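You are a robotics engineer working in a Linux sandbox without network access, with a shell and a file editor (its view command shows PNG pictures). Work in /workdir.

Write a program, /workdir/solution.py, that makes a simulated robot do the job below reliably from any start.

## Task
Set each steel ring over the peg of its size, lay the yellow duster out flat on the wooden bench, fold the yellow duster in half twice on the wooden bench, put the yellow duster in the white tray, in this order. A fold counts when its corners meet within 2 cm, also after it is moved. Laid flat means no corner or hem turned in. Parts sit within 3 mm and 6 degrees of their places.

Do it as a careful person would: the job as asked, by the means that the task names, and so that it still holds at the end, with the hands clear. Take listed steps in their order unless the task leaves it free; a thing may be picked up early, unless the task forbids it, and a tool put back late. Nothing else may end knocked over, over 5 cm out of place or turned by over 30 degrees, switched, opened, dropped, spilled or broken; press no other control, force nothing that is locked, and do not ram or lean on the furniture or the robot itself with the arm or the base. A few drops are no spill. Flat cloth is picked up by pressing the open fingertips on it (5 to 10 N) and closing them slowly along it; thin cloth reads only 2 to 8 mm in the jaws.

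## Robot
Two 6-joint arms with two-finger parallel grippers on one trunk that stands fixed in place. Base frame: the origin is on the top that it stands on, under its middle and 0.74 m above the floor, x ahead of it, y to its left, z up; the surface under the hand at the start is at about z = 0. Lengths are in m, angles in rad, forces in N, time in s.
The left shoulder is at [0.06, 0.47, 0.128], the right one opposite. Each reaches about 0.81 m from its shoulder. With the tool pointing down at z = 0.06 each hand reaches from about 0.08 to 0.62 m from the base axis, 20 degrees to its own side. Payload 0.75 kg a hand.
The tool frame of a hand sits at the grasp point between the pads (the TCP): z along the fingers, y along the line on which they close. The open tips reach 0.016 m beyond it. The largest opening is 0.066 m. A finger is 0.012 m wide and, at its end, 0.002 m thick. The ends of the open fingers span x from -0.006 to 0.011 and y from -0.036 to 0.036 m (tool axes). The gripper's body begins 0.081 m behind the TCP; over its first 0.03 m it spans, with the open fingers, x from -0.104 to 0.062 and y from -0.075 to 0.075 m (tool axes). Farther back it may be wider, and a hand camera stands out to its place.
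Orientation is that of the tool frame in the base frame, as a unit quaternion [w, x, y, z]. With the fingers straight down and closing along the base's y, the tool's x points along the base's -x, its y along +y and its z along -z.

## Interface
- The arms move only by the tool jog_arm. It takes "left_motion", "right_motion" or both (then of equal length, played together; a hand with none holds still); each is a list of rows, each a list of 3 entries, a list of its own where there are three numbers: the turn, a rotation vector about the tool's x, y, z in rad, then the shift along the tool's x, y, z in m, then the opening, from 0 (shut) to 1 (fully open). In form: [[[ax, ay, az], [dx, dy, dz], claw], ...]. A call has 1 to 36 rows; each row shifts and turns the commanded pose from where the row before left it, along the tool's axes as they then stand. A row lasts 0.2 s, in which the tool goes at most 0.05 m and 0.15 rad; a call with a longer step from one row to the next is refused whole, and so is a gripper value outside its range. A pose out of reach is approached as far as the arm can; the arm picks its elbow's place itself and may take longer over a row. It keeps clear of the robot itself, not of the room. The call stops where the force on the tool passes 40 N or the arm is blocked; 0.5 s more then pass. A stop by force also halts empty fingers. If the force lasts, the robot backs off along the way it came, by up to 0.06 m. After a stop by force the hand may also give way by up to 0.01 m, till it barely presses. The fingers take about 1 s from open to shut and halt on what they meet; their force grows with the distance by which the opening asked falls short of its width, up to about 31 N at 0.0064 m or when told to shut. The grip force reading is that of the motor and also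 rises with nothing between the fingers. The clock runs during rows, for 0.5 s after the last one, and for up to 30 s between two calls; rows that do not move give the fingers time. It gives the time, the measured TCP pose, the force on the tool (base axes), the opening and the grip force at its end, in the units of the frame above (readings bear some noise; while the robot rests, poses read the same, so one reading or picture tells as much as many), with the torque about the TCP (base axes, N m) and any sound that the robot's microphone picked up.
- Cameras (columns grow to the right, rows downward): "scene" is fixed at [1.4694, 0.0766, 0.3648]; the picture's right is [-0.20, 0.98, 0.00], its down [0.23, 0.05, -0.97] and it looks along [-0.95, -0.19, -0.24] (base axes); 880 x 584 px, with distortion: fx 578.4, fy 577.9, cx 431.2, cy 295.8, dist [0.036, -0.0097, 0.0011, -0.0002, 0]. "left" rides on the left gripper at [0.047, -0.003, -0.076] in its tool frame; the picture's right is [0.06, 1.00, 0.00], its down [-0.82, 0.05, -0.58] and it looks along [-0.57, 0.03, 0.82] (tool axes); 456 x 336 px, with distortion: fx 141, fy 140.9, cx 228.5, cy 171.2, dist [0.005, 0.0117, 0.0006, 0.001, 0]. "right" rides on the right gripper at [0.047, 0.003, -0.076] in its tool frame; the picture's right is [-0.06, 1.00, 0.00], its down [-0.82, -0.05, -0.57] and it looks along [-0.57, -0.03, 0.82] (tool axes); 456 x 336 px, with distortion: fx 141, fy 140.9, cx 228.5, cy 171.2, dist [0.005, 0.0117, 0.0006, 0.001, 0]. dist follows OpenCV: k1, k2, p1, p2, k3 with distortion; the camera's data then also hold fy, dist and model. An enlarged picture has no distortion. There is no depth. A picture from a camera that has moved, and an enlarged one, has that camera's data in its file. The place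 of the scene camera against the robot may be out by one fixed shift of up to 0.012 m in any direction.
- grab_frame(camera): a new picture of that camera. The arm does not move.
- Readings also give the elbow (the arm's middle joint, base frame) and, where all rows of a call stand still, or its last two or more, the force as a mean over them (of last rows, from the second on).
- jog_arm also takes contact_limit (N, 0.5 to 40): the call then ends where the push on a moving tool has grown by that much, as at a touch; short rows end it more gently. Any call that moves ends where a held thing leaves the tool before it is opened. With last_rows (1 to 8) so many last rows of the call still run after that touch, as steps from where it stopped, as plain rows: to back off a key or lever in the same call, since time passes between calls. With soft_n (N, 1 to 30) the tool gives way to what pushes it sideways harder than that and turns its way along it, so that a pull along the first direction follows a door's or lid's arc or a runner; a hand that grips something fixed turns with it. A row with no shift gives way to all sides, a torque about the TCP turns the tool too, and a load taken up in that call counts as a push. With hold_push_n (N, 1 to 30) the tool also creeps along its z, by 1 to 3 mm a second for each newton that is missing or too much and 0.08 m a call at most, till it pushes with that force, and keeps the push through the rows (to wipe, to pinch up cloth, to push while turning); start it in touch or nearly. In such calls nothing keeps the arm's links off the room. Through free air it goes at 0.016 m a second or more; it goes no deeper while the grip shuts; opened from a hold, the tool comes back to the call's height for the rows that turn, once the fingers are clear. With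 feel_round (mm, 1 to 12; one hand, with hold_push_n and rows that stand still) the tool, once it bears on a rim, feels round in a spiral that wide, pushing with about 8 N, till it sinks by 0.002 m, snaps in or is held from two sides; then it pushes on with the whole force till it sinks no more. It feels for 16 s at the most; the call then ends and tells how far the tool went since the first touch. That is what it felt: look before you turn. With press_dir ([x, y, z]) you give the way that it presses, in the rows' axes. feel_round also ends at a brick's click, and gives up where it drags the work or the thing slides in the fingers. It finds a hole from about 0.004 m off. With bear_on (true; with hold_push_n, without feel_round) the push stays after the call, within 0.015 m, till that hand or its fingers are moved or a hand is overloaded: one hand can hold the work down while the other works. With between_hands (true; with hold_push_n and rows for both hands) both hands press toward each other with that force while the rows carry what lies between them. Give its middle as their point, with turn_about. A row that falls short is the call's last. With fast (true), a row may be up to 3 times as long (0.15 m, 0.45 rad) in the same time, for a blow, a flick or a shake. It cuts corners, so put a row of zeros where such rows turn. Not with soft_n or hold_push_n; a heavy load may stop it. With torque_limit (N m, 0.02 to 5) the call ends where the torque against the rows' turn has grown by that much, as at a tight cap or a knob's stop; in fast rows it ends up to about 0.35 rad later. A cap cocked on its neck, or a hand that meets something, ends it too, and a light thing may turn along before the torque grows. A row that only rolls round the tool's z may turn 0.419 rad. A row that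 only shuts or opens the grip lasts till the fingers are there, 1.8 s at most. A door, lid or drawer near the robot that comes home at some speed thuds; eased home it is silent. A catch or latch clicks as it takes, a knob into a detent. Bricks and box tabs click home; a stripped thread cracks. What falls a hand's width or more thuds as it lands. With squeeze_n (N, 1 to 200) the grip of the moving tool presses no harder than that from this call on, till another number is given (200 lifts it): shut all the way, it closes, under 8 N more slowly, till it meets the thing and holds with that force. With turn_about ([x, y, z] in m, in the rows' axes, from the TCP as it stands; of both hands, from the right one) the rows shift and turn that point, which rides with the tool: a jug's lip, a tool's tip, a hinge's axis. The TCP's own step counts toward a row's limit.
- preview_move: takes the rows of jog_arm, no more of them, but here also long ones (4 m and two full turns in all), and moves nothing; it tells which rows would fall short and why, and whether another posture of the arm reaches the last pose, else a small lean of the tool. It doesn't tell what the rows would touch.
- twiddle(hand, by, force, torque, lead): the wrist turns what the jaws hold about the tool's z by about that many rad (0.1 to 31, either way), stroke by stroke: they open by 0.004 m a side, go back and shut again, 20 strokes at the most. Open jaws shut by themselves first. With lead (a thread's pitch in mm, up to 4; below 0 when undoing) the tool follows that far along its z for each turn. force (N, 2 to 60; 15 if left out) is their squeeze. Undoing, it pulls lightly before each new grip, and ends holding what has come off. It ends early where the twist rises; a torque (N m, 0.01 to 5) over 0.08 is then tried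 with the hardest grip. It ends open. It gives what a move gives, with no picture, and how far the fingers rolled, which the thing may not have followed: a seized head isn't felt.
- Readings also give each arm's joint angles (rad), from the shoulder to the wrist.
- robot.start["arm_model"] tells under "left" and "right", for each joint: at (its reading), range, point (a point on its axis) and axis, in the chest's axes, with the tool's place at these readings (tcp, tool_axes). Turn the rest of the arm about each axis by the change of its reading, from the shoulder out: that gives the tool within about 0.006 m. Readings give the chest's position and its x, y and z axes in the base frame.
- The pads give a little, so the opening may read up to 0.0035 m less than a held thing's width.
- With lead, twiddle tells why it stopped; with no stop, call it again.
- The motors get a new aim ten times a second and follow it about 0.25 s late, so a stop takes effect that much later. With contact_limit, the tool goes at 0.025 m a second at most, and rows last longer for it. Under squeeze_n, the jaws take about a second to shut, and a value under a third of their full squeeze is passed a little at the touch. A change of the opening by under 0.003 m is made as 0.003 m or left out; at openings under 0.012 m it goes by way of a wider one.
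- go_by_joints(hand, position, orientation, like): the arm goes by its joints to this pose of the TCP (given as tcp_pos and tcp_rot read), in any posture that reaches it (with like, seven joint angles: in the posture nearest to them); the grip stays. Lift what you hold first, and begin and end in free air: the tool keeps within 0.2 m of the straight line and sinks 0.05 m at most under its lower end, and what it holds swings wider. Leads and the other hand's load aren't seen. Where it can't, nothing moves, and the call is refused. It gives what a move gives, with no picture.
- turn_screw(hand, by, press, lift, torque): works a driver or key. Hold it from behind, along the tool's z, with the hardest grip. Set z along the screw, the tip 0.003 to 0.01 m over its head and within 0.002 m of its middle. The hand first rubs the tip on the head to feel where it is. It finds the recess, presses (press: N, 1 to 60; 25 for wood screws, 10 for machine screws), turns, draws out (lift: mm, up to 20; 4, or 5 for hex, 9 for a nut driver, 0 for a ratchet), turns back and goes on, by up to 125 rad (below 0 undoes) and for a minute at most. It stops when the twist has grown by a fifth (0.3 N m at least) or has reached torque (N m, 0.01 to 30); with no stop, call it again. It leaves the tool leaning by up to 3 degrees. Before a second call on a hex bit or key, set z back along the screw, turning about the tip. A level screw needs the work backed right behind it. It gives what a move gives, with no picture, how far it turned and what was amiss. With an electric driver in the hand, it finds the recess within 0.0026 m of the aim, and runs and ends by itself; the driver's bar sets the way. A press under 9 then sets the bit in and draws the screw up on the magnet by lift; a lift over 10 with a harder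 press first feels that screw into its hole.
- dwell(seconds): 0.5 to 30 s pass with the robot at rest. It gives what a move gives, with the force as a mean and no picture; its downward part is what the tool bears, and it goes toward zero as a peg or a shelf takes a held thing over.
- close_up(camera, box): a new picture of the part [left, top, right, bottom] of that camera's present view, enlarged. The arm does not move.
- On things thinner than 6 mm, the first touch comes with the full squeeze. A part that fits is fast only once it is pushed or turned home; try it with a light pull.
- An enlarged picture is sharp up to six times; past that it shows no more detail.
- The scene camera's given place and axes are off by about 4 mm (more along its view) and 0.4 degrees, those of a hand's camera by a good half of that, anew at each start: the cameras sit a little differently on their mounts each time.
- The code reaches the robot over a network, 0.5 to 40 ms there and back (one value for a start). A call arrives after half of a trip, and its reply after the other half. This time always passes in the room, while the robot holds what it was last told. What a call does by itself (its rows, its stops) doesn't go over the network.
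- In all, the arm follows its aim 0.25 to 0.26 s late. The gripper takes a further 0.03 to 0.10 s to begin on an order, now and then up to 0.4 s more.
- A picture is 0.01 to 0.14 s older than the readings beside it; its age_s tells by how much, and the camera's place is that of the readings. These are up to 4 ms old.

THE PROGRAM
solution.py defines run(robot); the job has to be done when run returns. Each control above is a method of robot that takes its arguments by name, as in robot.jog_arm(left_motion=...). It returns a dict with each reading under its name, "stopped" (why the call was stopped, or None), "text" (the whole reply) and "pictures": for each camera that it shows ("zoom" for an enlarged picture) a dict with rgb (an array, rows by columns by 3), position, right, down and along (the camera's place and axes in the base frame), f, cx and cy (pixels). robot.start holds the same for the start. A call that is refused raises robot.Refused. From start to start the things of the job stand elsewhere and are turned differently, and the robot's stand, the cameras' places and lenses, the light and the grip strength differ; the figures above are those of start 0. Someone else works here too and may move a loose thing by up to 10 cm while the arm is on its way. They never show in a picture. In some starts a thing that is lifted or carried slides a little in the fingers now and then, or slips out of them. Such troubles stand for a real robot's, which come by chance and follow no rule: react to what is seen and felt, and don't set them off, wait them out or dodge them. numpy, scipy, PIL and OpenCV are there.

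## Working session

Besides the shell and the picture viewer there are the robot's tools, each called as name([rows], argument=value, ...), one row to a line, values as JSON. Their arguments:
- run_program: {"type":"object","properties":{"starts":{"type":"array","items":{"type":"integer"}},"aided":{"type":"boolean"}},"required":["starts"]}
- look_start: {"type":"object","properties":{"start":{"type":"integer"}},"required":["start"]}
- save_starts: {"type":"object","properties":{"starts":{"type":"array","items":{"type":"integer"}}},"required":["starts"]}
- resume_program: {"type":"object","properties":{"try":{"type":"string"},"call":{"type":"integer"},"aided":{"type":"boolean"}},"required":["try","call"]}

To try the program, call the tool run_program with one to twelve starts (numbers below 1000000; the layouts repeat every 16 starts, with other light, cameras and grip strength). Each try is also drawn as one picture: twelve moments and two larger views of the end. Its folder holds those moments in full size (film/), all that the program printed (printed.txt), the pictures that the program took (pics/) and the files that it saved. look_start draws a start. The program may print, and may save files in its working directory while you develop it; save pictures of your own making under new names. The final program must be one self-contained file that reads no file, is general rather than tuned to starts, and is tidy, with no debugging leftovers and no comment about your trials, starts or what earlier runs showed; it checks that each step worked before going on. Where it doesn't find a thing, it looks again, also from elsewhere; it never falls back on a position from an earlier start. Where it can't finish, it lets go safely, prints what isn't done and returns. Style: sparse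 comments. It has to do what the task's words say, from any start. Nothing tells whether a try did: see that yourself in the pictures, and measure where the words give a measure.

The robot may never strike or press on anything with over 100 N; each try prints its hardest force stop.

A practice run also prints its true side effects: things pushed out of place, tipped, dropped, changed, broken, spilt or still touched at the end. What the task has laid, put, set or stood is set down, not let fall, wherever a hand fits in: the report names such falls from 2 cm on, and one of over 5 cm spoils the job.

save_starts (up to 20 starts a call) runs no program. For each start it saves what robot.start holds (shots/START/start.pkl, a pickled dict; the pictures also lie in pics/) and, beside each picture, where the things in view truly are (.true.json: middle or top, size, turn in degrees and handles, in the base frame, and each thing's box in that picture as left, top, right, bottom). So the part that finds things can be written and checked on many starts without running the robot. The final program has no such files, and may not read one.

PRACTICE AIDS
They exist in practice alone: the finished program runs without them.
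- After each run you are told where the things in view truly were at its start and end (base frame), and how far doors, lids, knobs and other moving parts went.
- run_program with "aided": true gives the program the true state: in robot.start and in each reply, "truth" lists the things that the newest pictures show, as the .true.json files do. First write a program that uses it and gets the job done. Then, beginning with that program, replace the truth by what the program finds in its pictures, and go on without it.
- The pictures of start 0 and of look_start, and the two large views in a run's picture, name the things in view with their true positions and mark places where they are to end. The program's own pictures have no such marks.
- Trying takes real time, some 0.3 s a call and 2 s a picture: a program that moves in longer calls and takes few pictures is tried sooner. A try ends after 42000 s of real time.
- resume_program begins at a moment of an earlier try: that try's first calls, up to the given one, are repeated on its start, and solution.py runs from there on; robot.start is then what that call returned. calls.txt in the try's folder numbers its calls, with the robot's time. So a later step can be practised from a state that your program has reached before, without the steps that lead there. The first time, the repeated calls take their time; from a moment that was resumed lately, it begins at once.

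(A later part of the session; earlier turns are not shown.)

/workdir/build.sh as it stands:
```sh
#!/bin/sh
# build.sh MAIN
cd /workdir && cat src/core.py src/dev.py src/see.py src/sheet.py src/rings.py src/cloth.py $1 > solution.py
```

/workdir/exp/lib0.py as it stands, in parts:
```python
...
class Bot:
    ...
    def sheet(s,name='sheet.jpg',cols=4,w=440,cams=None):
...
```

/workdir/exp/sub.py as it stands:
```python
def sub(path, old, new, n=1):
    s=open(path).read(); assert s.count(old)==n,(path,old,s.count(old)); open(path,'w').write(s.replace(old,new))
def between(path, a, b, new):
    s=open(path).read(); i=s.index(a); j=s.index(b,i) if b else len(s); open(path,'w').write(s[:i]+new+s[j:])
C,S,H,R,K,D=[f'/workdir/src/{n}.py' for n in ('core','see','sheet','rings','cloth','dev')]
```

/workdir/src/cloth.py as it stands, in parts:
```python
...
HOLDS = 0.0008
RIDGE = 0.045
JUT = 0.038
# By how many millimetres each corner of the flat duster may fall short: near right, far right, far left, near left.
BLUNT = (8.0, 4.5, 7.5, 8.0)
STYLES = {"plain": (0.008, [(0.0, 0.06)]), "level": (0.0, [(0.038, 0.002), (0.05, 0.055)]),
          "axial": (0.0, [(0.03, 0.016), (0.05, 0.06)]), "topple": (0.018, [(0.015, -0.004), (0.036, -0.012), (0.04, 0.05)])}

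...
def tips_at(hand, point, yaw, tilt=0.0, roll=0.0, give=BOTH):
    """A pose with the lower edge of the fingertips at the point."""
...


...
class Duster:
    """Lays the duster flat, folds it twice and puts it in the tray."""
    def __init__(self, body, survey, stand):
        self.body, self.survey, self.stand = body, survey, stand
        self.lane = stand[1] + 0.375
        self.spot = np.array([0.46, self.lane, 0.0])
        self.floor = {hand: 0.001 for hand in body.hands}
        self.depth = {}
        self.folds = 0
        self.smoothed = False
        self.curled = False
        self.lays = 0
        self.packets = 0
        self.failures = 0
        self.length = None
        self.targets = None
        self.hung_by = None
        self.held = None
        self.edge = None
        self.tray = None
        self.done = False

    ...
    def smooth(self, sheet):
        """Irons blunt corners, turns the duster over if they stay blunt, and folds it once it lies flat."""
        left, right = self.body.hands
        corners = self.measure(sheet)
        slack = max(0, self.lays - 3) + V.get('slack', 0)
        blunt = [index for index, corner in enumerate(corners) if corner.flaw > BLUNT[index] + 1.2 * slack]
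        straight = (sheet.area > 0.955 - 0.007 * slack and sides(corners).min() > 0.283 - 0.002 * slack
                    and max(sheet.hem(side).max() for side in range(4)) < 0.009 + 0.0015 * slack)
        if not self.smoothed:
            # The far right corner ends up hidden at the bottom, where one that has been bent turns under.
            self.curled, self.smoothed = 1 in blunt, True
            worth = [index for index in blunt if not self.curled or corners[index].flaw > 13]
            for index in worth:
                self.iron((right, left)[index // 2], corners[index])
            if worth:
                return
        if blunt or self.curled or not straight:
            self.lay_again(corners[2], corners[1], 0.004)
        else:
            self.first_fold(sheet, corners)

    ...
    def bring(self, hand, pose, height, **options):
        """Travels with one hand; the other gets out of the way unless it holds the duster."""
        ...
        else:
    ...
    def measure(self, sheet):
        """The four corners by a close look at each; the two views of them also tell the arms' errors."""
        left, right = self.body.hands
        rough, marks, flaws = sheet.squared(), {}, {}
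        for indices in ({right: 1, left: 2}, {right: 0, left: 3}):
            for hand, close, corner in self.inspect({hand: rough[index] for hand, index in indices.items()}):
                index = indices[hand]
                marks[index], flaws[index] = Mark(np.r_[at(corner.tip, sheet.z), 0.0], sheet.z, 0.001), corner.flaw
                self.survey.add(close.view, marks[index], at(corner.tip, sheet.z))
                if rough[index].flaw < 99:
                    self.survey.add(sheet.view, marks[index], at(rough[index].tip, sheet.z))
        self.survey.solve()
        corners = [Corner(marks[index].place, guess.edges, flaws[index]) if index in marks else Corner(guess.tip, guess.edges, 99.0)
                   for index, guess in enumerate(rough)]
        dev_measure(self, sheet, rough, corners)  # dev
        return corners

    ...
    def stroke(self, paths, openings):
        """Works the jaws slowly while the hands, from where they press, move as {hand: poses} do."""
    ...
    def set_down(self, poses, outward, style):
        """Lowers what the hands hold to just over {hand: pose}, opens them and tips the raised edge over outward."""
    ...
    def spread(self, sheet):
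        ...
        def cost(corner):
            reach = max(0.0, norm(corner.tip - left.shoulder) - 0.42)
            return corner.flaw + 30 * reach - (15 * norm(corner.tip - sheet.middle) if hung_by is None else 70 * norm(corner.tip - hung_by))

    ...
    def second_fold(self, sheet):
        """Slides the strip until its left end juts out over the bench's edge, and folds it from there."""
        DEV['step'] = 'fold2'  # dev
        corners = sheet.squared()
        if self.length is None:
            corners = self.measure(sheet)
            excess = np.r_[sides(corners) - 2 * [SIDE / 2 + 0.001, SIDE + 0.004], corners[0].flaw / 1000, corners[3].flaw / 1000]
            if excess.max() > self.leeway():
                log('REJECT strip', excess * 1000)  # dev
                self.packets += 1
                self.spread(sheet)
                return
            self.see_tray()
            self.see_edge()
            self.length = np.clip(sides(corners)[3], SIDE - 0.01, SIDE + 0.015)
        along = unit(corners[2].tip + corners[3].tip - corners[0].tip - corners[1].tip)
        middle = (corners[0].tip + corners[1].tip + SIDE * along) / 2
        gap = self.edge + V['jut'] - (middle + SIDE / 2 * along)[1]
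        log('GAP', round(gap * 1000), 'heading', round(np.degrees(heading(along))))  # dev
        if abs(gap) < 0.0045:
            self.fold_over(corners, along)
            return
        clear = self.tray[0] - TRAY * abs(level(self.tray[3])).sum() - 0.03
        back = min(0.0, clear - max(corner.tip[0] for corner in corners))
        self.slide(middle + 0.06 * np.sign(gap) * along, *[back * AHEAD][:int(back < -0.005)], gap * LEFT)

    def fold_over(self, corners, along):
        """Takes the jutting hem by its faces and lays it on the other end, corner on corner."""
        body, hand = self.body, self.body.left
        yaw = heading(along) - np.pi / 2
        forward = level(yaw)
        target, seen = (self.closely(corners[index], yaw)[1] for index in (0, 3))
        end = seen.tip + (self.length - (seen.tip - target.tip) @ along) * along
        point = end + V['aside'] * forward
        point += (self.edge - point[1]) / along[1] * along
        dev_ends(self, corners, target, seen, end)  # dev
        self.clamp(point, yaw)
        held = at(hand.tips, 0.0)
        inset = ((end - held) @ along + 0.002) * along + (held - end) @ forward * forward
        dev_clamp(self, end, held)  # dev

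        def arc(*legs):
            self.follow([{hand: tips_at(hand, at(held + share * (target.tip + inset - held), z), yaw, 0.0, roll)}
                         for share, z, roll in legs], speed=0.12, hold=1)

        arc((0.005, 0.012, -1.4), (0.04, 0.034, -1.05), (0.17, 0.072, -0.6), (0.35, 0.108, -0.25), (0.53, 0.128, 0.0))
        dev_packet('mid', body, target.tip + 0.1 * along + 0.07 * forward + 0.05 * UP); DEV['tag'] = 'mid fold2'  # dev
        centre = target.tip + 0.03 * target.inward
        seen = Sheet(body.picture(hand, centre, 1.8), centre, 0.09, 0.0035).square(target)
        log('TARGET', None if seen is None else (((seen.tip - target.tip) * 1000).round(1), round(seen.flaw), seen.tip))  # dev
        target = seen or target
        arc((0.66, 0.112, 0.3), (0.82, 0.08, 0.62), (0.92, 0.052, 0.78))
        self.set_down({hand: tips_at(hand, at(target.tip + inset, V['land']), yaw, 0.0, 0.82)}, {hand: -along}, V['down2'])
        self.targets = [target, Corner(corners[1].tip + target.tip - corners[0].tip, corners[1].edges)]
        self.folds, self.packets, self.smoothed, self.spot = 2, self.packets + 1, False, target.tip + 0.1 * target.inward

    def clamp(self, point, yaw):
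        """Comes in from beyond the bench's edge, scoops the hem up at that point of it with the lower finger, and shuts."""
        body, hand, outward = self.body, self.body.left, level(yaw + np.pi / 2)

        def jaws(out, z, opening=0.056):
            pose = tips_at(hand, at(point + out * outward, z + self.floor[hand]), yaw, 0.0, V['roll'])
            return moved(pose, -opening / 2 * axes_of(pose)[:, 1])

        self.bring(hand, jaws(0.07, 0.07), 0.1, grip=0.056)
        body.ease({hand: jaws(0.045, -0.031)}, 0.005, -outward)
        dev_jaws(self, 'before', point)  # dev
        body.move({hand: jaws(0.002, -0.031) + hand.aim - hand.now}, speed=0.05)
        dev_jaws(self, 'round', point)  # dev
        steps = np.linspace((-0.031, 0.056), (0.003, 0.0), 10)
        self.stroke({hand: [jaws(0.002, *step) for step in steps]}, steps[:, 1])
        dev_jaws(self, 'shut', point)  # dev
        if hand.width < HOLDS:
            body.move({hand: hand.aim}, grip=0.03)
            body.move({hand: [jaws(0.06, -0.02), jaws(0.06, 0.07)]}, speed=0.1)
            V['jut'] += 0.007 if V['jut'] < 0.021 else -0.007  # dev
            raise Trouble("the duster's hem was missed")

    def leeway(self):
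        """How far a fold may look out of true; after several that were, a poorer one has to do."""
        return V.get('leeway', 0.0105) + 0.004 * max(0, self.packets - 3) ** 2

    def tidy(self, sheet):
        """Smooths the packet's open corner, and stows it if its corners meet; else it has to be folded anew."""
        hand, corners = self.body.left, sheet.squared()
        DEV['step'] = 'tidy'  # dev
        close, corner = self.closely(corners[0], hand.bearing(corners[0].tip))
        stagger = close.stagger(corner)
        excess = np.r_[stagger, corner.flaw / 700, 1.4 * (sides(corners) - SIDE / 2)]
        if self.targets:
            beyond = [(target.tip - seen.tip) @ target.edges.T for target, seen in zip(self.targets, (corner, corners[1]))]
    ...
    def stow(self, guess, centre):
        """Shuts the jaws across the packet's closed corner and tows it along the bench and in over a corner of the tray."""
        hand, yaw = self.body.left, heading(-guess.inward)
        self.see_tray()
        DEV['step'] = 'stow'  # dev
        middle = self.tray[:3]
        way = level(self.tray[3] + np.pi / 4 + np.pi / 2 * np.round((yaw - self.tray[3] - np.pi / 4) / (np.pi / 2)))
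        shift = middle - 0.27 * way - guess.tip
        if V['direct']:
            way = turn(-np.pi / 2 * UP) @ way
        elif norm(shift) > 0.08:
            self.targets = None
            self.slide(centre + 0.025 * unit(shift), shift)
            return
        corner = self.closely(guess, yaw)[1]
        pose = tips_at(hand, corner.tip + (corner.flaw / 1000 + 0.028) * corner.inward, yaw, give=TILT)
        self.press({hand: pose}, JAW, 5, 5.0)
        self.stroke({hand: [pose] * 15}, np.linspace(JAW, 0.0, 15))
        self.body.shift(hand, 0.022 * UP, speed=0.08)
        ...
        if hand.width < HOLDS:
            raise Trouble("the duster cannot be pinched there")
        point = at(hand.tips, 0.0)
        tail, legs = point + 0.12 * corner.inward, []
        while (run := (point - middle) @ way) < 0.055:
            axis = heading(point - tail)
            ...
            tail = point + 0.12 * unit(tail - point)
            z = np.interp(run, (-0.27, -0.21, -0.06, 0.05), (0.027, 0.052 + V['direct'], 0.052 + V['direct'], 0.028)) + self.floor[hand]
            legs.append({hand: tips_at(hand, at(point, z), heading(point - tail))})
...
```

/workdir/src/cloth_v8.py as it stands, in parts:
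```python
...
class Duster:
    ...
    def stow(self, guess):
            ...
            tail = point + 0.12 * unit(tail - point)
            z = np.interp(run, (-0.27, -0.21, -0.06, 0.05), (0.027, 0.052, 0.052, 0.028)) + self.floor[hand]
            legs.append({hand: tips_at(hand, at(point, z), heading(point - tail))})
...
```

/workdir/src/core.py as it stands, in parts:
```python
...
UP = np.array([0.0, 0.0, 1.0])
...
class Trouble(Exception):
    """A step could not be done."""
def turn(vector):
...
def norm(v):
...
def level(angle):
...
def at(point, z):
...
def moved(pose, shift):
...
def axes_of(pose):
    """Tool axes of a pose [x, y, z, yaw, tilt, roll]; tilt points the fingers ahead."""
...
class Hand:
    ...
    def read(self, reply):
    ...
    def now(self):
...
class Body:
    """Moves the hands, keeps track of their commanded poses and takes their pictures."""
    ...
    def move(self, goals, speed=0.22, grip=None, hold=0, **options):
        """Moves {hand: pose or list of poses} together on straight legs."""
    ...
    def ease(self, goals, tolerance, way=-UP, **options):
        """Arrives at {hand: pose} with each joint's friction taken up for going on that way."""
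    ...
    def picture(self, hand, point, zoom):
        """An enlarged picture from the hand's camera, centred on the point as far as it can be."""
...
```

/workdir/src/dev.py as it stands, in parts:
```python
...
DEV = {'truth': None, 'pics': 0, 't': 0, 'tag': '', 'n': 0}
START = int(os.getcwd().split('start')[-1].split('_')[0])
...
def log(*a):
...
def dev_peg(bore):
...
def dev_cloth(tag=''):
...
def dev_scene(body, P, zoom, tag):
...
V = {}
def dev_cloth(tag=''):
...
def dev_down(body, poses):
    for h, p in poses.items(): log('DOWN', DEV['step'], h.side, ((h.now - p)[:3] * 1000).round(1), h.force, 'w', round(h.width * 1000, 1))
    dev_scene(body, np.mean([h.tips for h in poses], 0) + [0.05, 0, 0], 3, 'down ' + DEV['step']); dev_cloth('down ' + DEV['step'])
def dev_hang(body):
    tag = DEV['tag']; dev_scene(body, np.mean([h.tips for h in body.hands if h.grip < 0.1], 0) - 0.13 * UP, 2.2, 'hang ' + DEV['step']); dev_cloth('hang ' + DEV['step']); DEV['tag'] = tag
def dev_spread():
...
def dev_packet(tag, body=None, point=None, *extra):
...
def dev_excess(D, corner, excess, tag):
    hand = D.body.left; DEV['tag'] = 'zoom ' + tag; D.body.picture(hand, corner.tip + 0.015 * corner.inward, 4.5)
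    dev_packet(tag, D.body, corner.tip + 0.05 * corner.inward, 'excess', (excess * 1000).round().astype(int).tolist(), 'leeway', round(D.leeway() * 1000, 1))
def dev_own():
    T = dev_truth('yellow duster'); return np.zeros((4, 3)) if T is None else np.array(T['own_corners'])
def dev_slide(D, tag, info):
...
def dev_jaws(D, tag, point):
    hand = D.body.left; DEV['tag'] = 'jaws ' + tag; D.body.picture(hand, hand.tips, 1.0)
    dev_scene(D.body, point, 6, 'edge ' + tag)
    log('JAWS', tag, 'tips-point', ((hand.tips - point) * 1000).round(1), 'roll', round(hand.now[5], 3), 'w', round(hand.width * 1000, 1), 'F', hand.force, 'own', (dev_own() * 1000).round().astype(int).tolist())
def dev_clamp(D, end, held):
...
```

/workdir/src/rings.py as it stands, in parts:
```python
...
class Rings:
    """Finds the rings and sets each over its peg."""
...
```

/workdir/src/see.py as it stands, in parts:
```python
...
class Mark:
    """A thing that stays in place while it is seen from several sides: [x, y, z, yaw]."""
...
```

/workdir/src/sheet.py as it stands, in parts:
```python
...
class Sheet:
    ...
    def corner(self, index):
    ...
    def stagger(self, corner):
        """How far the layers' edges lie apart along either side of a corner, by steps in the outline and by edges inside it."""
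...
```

View /tmp/a.png

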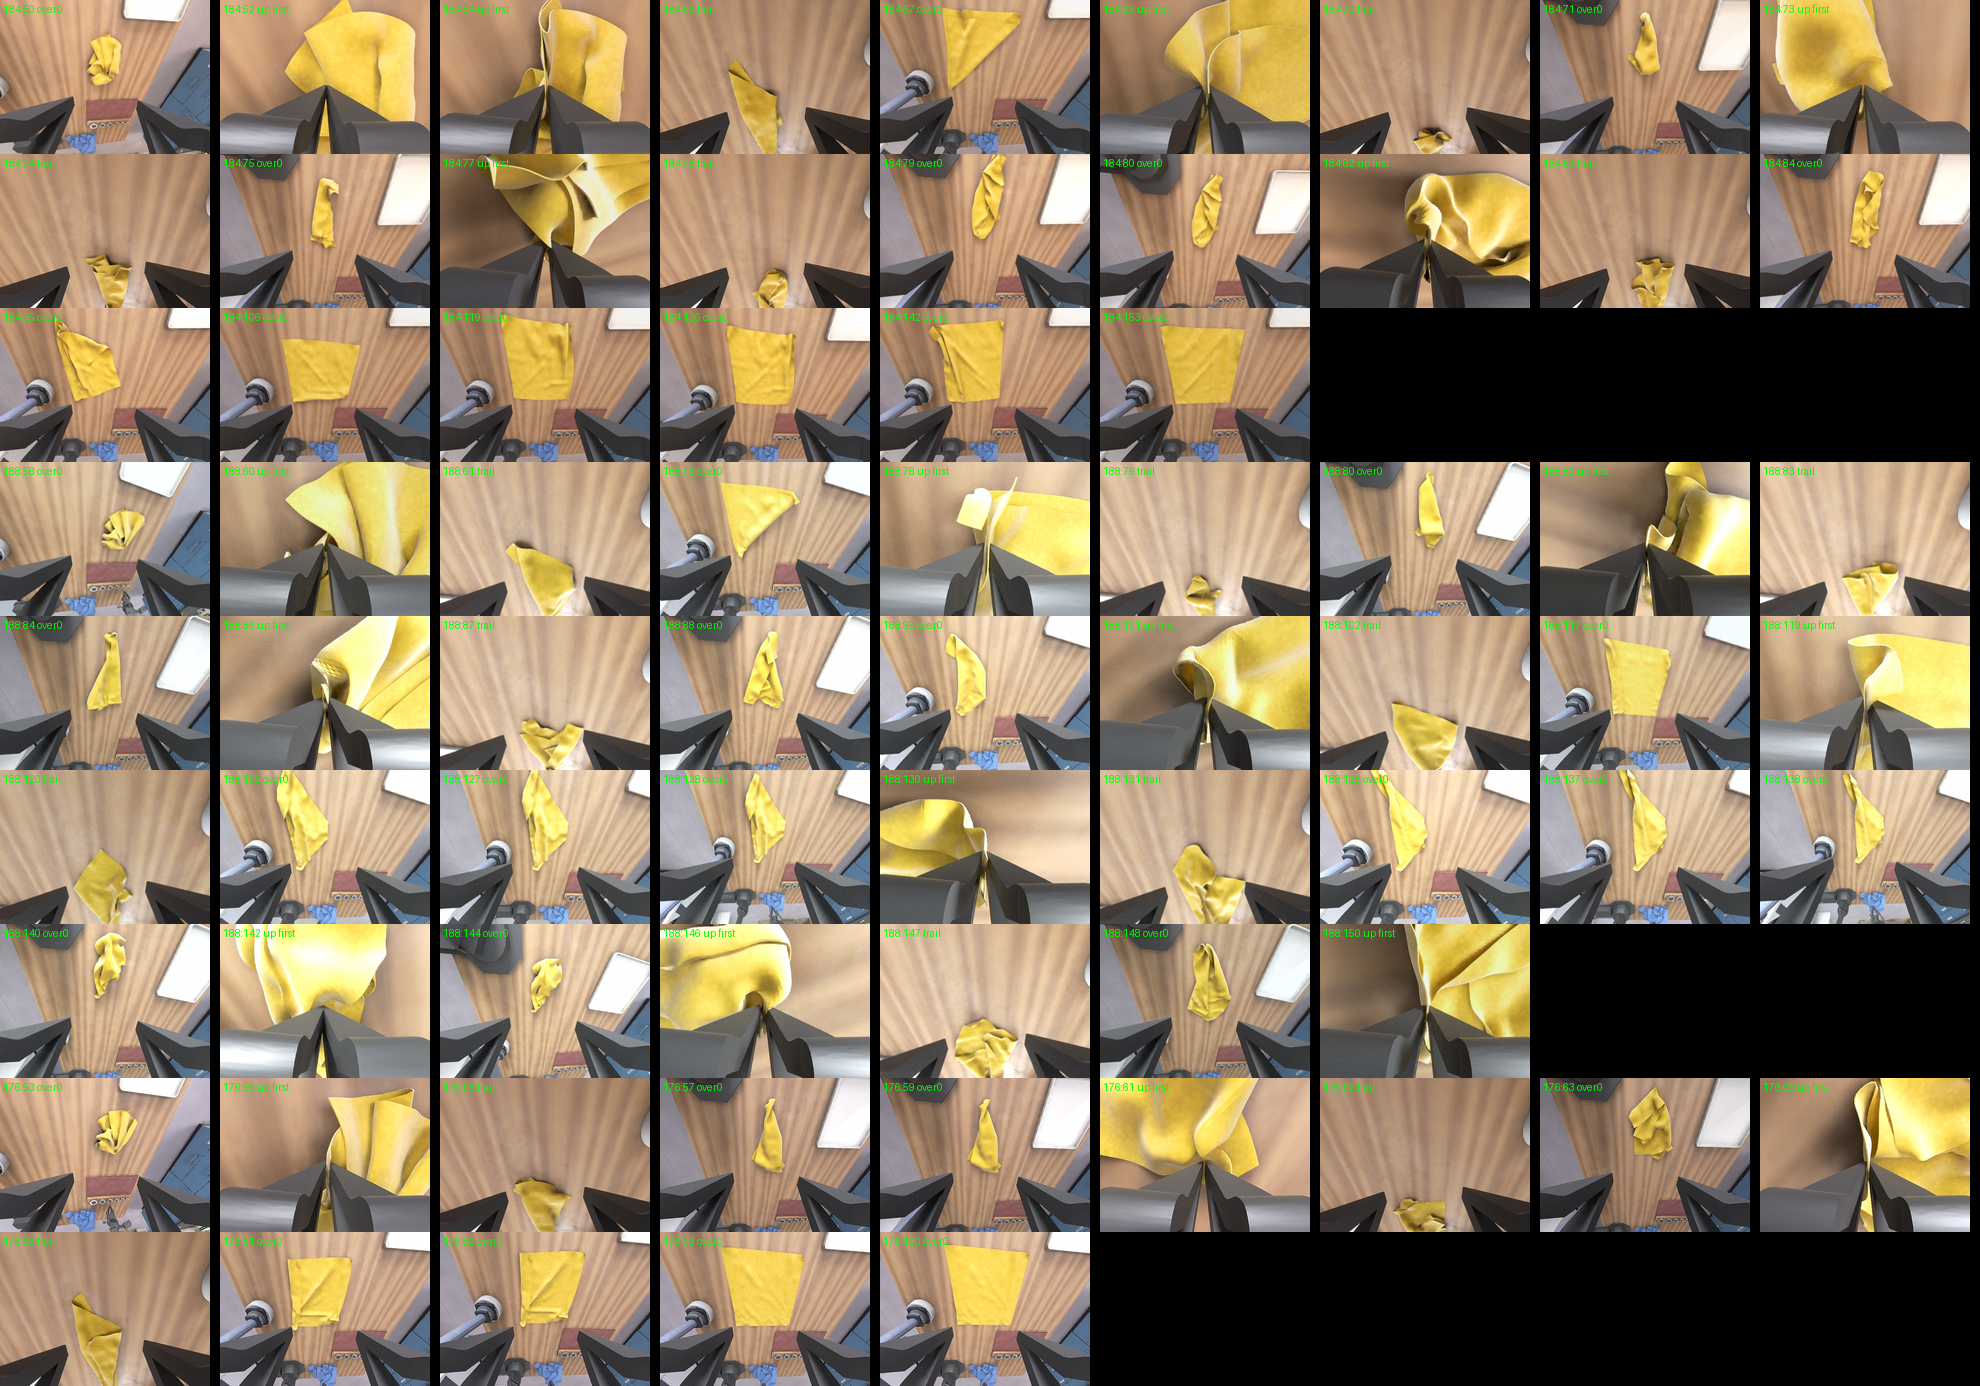

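```bash
cd /workdir; for n in core sheet rings cloth dev; do cp src/$n.py src/${n}_v10.py; done; cat > /tmp/e.py <<'E'
exec(open('/workdir/exp/sub.py').read())
between(K,'    def clamp(self','    def leeway(self','''    def clamp(self, point, yaw):
        """Comes in from beyond the bench's edge, scoops the hem up at that point of it with the lower finger, and shuts."""
        body, hand, outward = self.body, self.body.left, level(yaw + np.pi / 2)
        steps = np.linspace((-0.035, 0.062), (0.003, 0.0), 11)

        def jaws(out, z, opening):
            pose = tips_at(hand, at(point + out * outward, z + self.floor[hand]), yaw, 0.0, -1.7)
            return moved(pose, -opening / 2 * axes_of(pose)[:, 1])

        clear = jaws(0.07, 0.07, steps[0, 1])
        self.bring(hand, clear, 0.1, grip=steps[0, 1])
        for out in (0.003, 0.007, 0.011):
            path = [jaws(out, *step) for step in steps]
            body.ease({hand: jaws(0.045, *steps[0])}, 0.005, -outward)
            body.move({hand: path[0] + hand.aim - hand.now}, speed=0.05)
            dev_jaws(self, 'round', point)  # dev
            start, height = hand.aim, hand.now[2]
            self.stroke({hand: path[:6]}, steps[:6, 1])
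            log('HALF', out, 'sank', round((height - hand.now[2]) * 1000, 1), 'w', round(hand.width * 1000, 1), hand.force)  # dev
            # A finger that has got under the bench's top draws the hand down.
            if hand.now[2] > height - 0.002:
                self.stroke({hand: path[5:]}, steps[5:, 1])
                dev_jaws(self, 'shut', point)  # dev
                if HOLDS < hand.width < 0.006:
                    return
            missed = hand.width <= HOLDS
            body.move({hand: 3 * [start] + [moved(start, 0.04 * outward)]}, speed=0.08, grip=steps[0, 1])
            if missed:
                break
        body.move({hand: [moved(hand.aim, 0.03 * outward), clear]}, speed=0.1)
        self.jut = JUT if self.jut > JUT else JUT + 0.007
        raise Trouble("the duster's hem was missed")

''')
sub(K,'JUT = 0.038','JUT = 0.021')
sub(K,"        self.edge = None\n","        self.edge = None\n        self.jut = JUT\n")
sub(K,"self.edge + V['jut'] -","self.edge + self.jut -")
sub(K,"""        arc((0.005, 0.012, -1.4), (0.04, 0.034, -1.05), (0.17, 0.072, -0.6), (0.35, 0.108, -0.25), (0.53, 0.128, 0.0))
""","""        rolls = V['rolls']
        arc((0.005, 0.012, -1.5), (0.04, 0.034, rolls[0]), (0.17, 0.072, rolls[1]), (0.35, 0.108, rolls[2]), (0.53, 0.128, rolls[3]))
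""")
sub(K,"""        arc((0.66, 0.112, 0.3), (0.82, 0.08, 0.62), (0.92, 0.052, 0.78))
        self.set_down({hand: tips_at(hand, at(target.tip + inset, V['land']), yaw, 0.0, 0.82)}, {hand: -along}, V['down2'])
""","""        arc((0.66, 0.112, rolls[4]), (0.82, 0.08, rolls[5]))
        dev_late(body, 'late', target.tip + 0.06 * along + 0.07 * forward + 0.03 * UP, centre)  # dev
        arc((0.92, 0.05, rolls[6]))
        dev_late(body, 'low', target.tip + 0.06 * along + 0.07 * forward + 0.03 * UP, centre)  # dev
        self.set_down({hand: tips_at(hand, at(target.tip + inset, 0.015), yaw, 0.0, 0.82)}, {hand: -along}, "level")
""")
sub(K,"""        if V['direct']:
            way = turn(-np.pi / 2 * UP) @ way
        elif norm(shift) > 0.08:""","""        if norm(shift) > 0.08:""")
sub(K,"0.052 + V['direct'], 0.052 + V['direct']","0.052, 0.052")
sub(K,'''"level": (0.0, [(0.038, 0.002), (0.05, 0.055)]),
          "axial": (0.0, [(0.03, 0.016), (0.05, 0.06)]), "topple"''','''"level": (0.0, [(0.038, 0.002), (0.05, 0.055)]),
          "topple"''')
sub(K,"""                marks[index], flaws[index] = Mark(np.r_[at(corner.tip, sheet.z), 0.0], sheet.z, 0.001), corner.flaw
""","""                marks[index] = Mark(np.r_[at(corner.tip, sheet.z), 0.0], sheet.z, 0.001)
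                flaws[index] = max(corner.flaw, 1000 * close.stagger(corner).min()) if self.folds else corner.flaw
""")
sub(K,"""            return corner.flaw + 30 * reach - (15""","""            diagonal = norm(sheet.outline - corner.tip).max() > 0.36
            return corner.flaw + 30 * reach - 5 * diagonal - (15""")
sub(K,"slack = max(0, self.lays - 3) + V.get('slack', 0)","slack = max(0, self.lays - 3) + V.get('slack', 0)")
sub(K,"            if excess.max() > self.leeway():\n                log('REJECT strip'","            if excess.max() > 0.0105 + 0.004 * max(0, self.packets - 3) ** 2:\n                log('REJECT strip'")
sub(D,"    dev_scene(body, np.mean([h.tips for h in poses], 0) + [0.05, 0, 0], 3, 'down ' + DEV['step']); dev_cloth('down ' + DEV['step'])\n",
"""    dev_scene(body, np.mean([h.tips for h in poses], 0) + [0.05, 0, 0], 3, 'down ' + DEV['step']); dev_cloth('down ' + DEV['step'])
    if DEV['step'] == 'fold2': DEV['tag'] = 'land fold2'; body.picture(body.left, body.left.tips - [0.045, 0.02, 0.005], 1.8)
""")
open(D,'a').write('''def dev_late(body, tag, point, centre):
    dev_packet(tag, body, point); DEV['tag'] = tag + ' fold2'; body.picture(body.left, centre, 1.8)
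''')
sub(D,"    hand = D.body.left; DEV['tag'] = 'jaws ' + tag; D.body.picture(hand, hand.tips, 1.0)\n    dev_scene(D.body, point, 6, 'edge ' + tag)\n",
"    hand = D.body.left\n    if tag == 'shut': DEV['tag'] = 'jaws ' + tag; D.body.picture(hand, hand.tips, 1.0)\n    dev_scene(D.body, point, 6, 'edge ' + tag)\n")
E
python3 /tmp/e.py; cat > exp/m1.py <<'E'

ORDER = [192, 193, 194, 195, 196, 197, 198, 199, 200, 201, 202, 203]
ROLLS = {'A': (-1.2, -0.85, -0.55, -0.3, -0.05, 0.35, 0.62), 'B': (-1.35, -1.1, -0.85, -0.6, -0.4, -0.05, 0.35)}
def variant():
    i = ORDER.index(START) if START in ORDER else 0
    V.update(aside=(0.042, 0.052, 0.062)[i % 3], lag='AB'[i % 2], slack=1, leeway=0.03)
    V['rolls'] = ROLLS[V['lag']]
    log('V', V)
def run(robot):
    body = Body(robot); DEV['truth'] = robot.start.get('truth'); DEV['limit'] = 92 * 60
    rings = Rings(body); variant()
    try:
        DEV['simlimit'] = 450
        try: rings.run()
        except Exception: log(traceback.format_exc()); print(traceback.format_exc()[-150:])
        DEV['simlimit'] = 1e9
        log('SEATED', rings.seated, DEV['t'], 'OFF', None if dev_peg(30) is None or rings.stand is None else rings.stand.place[:3] - dev_peg(30))
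        duster = Duster(body, rings.survey, rings.stand.place if rings.stand else np.array([0.41, -0.3]))
        duster.run(); log('DONE', duster.done, DEV['t'])
    except SystemExit: pass
    except Exception: log(traceback.format_exc()); print(traceback.format_exc()[-150:])
E
sh build.sh exp/m1.py; sed -n 1,200p exp/mock.py | head -120
```

```text
"""Kinematic stand-in with a crude renderer for smoke tests: python3 exp/mock.py START"""
import sys, os, pickle, json, numpy as np, importlib.util, cv2
from scipy.spatial.transform import Rotation as Rot
class Refused(Exception): pass
NM={'eight':8,'twelve':12,'sixteen':16,'twenty':20,'twenty-four':24,'thirty':30}
OD=dict(zip((30,24,20,16,12,8),(.0534,.0473,.0423,.0373,.0322,.0272))); PP=dict(zip((30,24,20,16,12,8),(0,.0611,.1167,.1673,.2128,.2533)))
class Robot:
    Refused=Refused
    def __init__(s,n):
        s.start=pickle.load(open(f'/workdir/shots/{n%16}/start.pkl','rb')); T={}
        for c in ('scene','left','right'):
            d=json.load(open(f'/workdir/shots/{n%16}/pics/000_{c}.true.json'))
            for t in (d if isinstance(d,list) else d.get('things',d)): T[t['name']]=t
        T.setdefault('ring stand',dict(name='ring stand',centre=[.53,-.3,.02]))
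        s.start['truth']=list(T.values()); s.t=0; s.calls=0; s.pics=0; s.T=T
        s.rings={NM[t['name'].split()[0]]:t for t in T.values() if 'setting ring' in t['name']}; s.sy=[t for t in T.values() if 'ring stand' in t['name']][0]['centre'][1]
        s.p={h:np.array(s.start[h+'_tcp_pos']) for h in('left','right')}; s.R={}; s.w={h:.066 for h in s.p}; s.held={}; s.m={}
        for h in s.p:
            w,x,y,z=s.start[h+'_tcp_rot']; R=s.R[h]=Rot.from_quat([x,y,z,w]).as_matrix(); c=s.start['pictures'][h]
            s.m[h]=((c['position']-s.p[h])@R,R.T@np.c_[c['right'],c['down'],c['along']])
        s.cloth=np.array([t for t in T.values() if 'yellow duster' in t['name']][0]['own_corners'])
        s.state=0; s.last=np.ones(3); s.was={h:False for h in s.p}; s.tray=np.array(T.get('duster tray',dict(centre=[.595,s.sy+.65]))['centre'][:2])
        c=s.cloth.mean(0); s.cloth=c+np.array([[-.09,.04,0],[0,-.08,0],[.07,0,0],[.02,.09,0]])
    def cloth_step(s):
        shut={h:s.w[h]<.005 and h not in s.held for h in s.p}; L,R=[s.p[h]+.016*s.R[h][:,2] for h in s.p]; y=s.sy+.375; a=.1445; st=s.state
        opened=s.was['left'] and not shut['left']; s.was=shut; P=None
        if st==0 and shut['left'] and L[1]>.36 and L[2]<.08: P=[L[:2],L[:2]+[-.06,-.3],L[:2]+[0,-.37],L[:2]+[.07,-.3]]
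        elif st==1 and opened: P=[R[:2]-[0,.02],[.37,y+.01],L[:2]]
        elif st==2 and opened: P=[[.15,y-.1],[.36,y-a],[.36,y+a],[.18,y+.1]]
        elif st==3 and opened: P=[[.15,y-a],[.439,y-a],[.439,y+a],[.15,y+a]]
        elif st==4 and opened: m=max(.1,y-.02); P=[[.265,m-a],[.41,m-a],[.41,m+a],[.265,m+a]]
        elif st==5 and opened and L[1]<s.sy+.7: c=s.cloth; P=[c[0,:2],c[1,:2],c[1,:2]+[0,a],c[0,:2]+[0,a]]
        elif st==6 and opened: P=s.tray+np.array([[-1,-1],[1,-1],[1,1],[-1,1]])*.072
        if st>=5 and abs(s.w['left']-.012)<.0005 and max(L[2],s.last[2])<.013 and abs(s.R['left'][1,2])<.3: s.cloth=s.cloth+(L-s.last)*[1,1,0]
        s.last=L
        if P is not None: s.state+=1; s.cloth=np.c_[np.array(P),np.zeros(len(P))]
    def reply(s,**k):
        s.cloth_step()
        r={a:b for a,b in s.start.items() if a!='pictures'}; r.update(time=s.t,stopped=None,text='',pictures={})
        for h in s.p:
            q=Rot.from_matrix(s.R[h]).as_quat(); r[h+'_tcp_pos']=s.p[h].tolist(); r[h+'_tcp_rot']=[q[3],*q[:3]]; r[h+'_width']=max(s.w[h],OD[s.held[h][0]]-.001 if h in s.held else .0035)
            r[h+'_force']=[0,0,12. if s.p[h][2]<.0195 and not s.held else 0]
        r.update(k); s.calls+=1; return r
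    def jog_arm(s,left_motion=None,right_motion=None,**o):
        if left_motion and right_motion: assert len(left_motion)==len(right_motion)
        k=3 if o.get('fast') else 1; json.dumps([left_motion,right_motion,o])
        for h,m in (('left',left_motion),('right',right_motion)):
            if not m: continue
            assert 1<=len(m)<=36; n=len(m)
            for a,d,g in m:
                assert np.linalg.norm(d)<=.05*k and 0<=g<=1 and np.linalg.norm(a)<=.15*k,(a,d,g)
                s.p[h]=s.p[h]+s.R[h]@d; s.R[h]=s.R[h]@Rot.from_rotvec(a).as_matrix(); s.w[h]=g*.066
                w=s.p[h]-.2*s.R[h][:,2]-[.06,.47 if h=='left' else -.47,.128]
                if np.linalg.norm(w)>.607: print('FAR',h,s.p[h].round(3),np.linalg.norm(w).round(3),round(s.t,1))
                if h in s.held:
                    b,l=s.held[h]; c=s.p[h]+s.R[h]@l
                    if s.w[h]>OD[b]: del s.held[h]; c[2]=.0333 if c[2]>.025 else .007
                    s.rings[b]['centre']=c.tolist()
                else:
                    for b,t in s.rings.items():
                        l=(t['centre']-s.p[h])@s.R[h]
                        if s.w[h]<OD[b] and np.linalg.norm(l-[0,0,.01])<.012: s.held[h]=(b,l)
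        s.t+=n*.2+.5; return s.reply()
    def go_by_joints(s,**k):
        json.dumps(k); h=k["hand"]; w,x,y,z=k["orientation"]; s.p[h]=np.array(k["position"]); s.R[h]=Rot.from_quat([x,y,z,w]).as_matrix(); return s.reply()
    def dwell(s,seconds): s.t+=seconds; return s.reply()
    def close_up(s,camera,box):
        c=s.start['pictures'][camera]; H,W=c['rgb'].shape[:2]; assert 0<=box[0]<box[2]<=W and 0<=box[1]<box[3]<=H,box
        s.pics+=1
        if camera=='scene': return dict(pictures={'zoom':c},text='',stopped=None,truth=s.reply()['truth'])
        k=W/(box[2]-box[0]); f=c['f']*k; m=(np.array([c['cx'],c['cy']])-box[:2])*k; pos=s.p[camera]+s.R[camera]@s.m[camera][0]; R=s.R[camera]@s.m[camera][1]
        im=np.zeros((H,W,3),np.uint8); im[:]=(180,135,95); a=np.linspace(0,6.283,48); C=np.c_[np.cos(a),np.sin(a),0*a]
        def poly(P,col,hull=False):
            q=(np.array(P)-pos)@R
            if q[:,2].min()<.02:
                q=np.array([p for a,b in zip(q,np.roll(q,-1,0)) for p in ([a] if a[2]>=.02 else [])+([a+(b-a)*(.02-a[2])/(b[2]-a[2])] if (a[2]-.02)*(b[2]-.02)<0 else [])])
                if len(q)<3: return
            u=((f*q[:,:2]/q[:,2:]+m)*16).astype(np.int32); cv2.fillPoly(im,[cv2.convexHull(u) if hull else u],col,cv2.LINE_AA,4)
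        for x in np.arange(.365,.69,.033): poly([[x,s.sy-.035,.01],[x+.034,s.sy-.035,.01],[x+.034,s.sy+.195,.01],[x,s.sy+.195,.01]],(130,75,78)); poly([[x,s.sy-.03,.026],[x+.034,s.sy-.03,.026],[x+.034,s.sy+.03,.026],[x,s.sy+.03,.026]],(200,140,85))
        for x in np.arange(0,.8,.1): poly([[x,s.sy+.84,0],[x+.101,s.sy+.84,0],[x+.101,s.sy+1.4,0],[x,s.sy+1.4,0]],(130,120,122))
        for q in np.ndindex(4,4): poly(np.c_[s.tray-.11+(np.array([[0,0],[1,0],[1,1],[0,1]])+q)*.055,[.022]*4],(230,228,225))
        poly(s.cloth*[1,1,0],(215,185,50),True)
        for b in OD: p=np.array([.41+PP[b],s.sy,0]); r=b/2000-.0005; poly(np.r_[p+C*r+[0,0,.0263],p+C*r+[0,0,.0415]],(70,70,72),True)
        for b,t in sorted(s.rings.items(),key=lambda x:x[1]['centre'][2]):
            p=np.array(t['centre'])+[0,0,.007]; poly(p+C*(OD[b]/2-.0004),(225,225,228)); poly(p+C*(b/2000+.0004),(90,70,60))
        im=np.clip(im+np.random.normal(0,2,im.shape),0,255).astype(np.uint8)
        return dict(text='',stopped=None,truth=s.reply()['truth'],pictures={'zoom':dict(rgb=im,position=pos.tolist(),right=R[:,0],down=R[:,1],along=R[:,2],f=f,cx=m[0],cy=m[1])})
if __name__=='__main__':
    import time
    for n in map(int,sys.argv[1:]):
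        d=f'/tmp/mock/000_start{n}'; os.system(f'rm -rf {d}'); os.makedirs(d); os.chdir(d); t0=time.time()
        sp=importlib.util.spec_from_file_location('sol','/workdir/solution.py'); m=importlib.util.module_from_spec(sp); sp.loader.exec_module(m)
        r=Robot(n); getattr(m,'DEV',{})['once']=1; m.run(r); print(n,'time',round(r.t),'calls',r.calls,'pics',r.pics,'cpu',round(time.time()-t0),'rings',len(r.rings),'cloth state',r.state)
```

```bash
cd /workdir; python3 exp/mock.py 192 201 2>&1 | tail; grep -hE '^(HALF|TROUBLE|DONE|REJECT|Trace|GAP|JAWS shut)' /tmp/mock/000_start{192,201}/log.txt | cut -c1-150 | head -30
```

```text
192 time 426 calls 401 pics 143 cpu 19 rings 6 cloth state 7
201 time 422 calls 398 pics 139 cpu 17 rings 6 cloth state 7
GAP 314 heading 90
GAP 3 heading 90
HALF 0.003 sank -3.6 w 31.0 [ 0.  0. 12.]
JAWS shut tips-point [-0.   3.   3.7] roll -1.7 w 3.5 F [ 0.  0. 12.] own [[460, 45, 1], [412, 153, 1], [454, 189, 1], [581, 144, 1]]
DONE True 426.19999999999965
GAP 359 heading 90
GAP 2 heading 90
HALF 0.003 sank -3.6 w 31.0 [ 0.  0. 12.]
JAWS shut tips-point [2.5 3.  6.3] roll -1.631 w 3.5 F [ 0.  0. 12.] own [[486, 109, 1], [410, 197, 1], [433, 237, 3], [566, 216, 3]]
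DONE True 422.49999999999955
```

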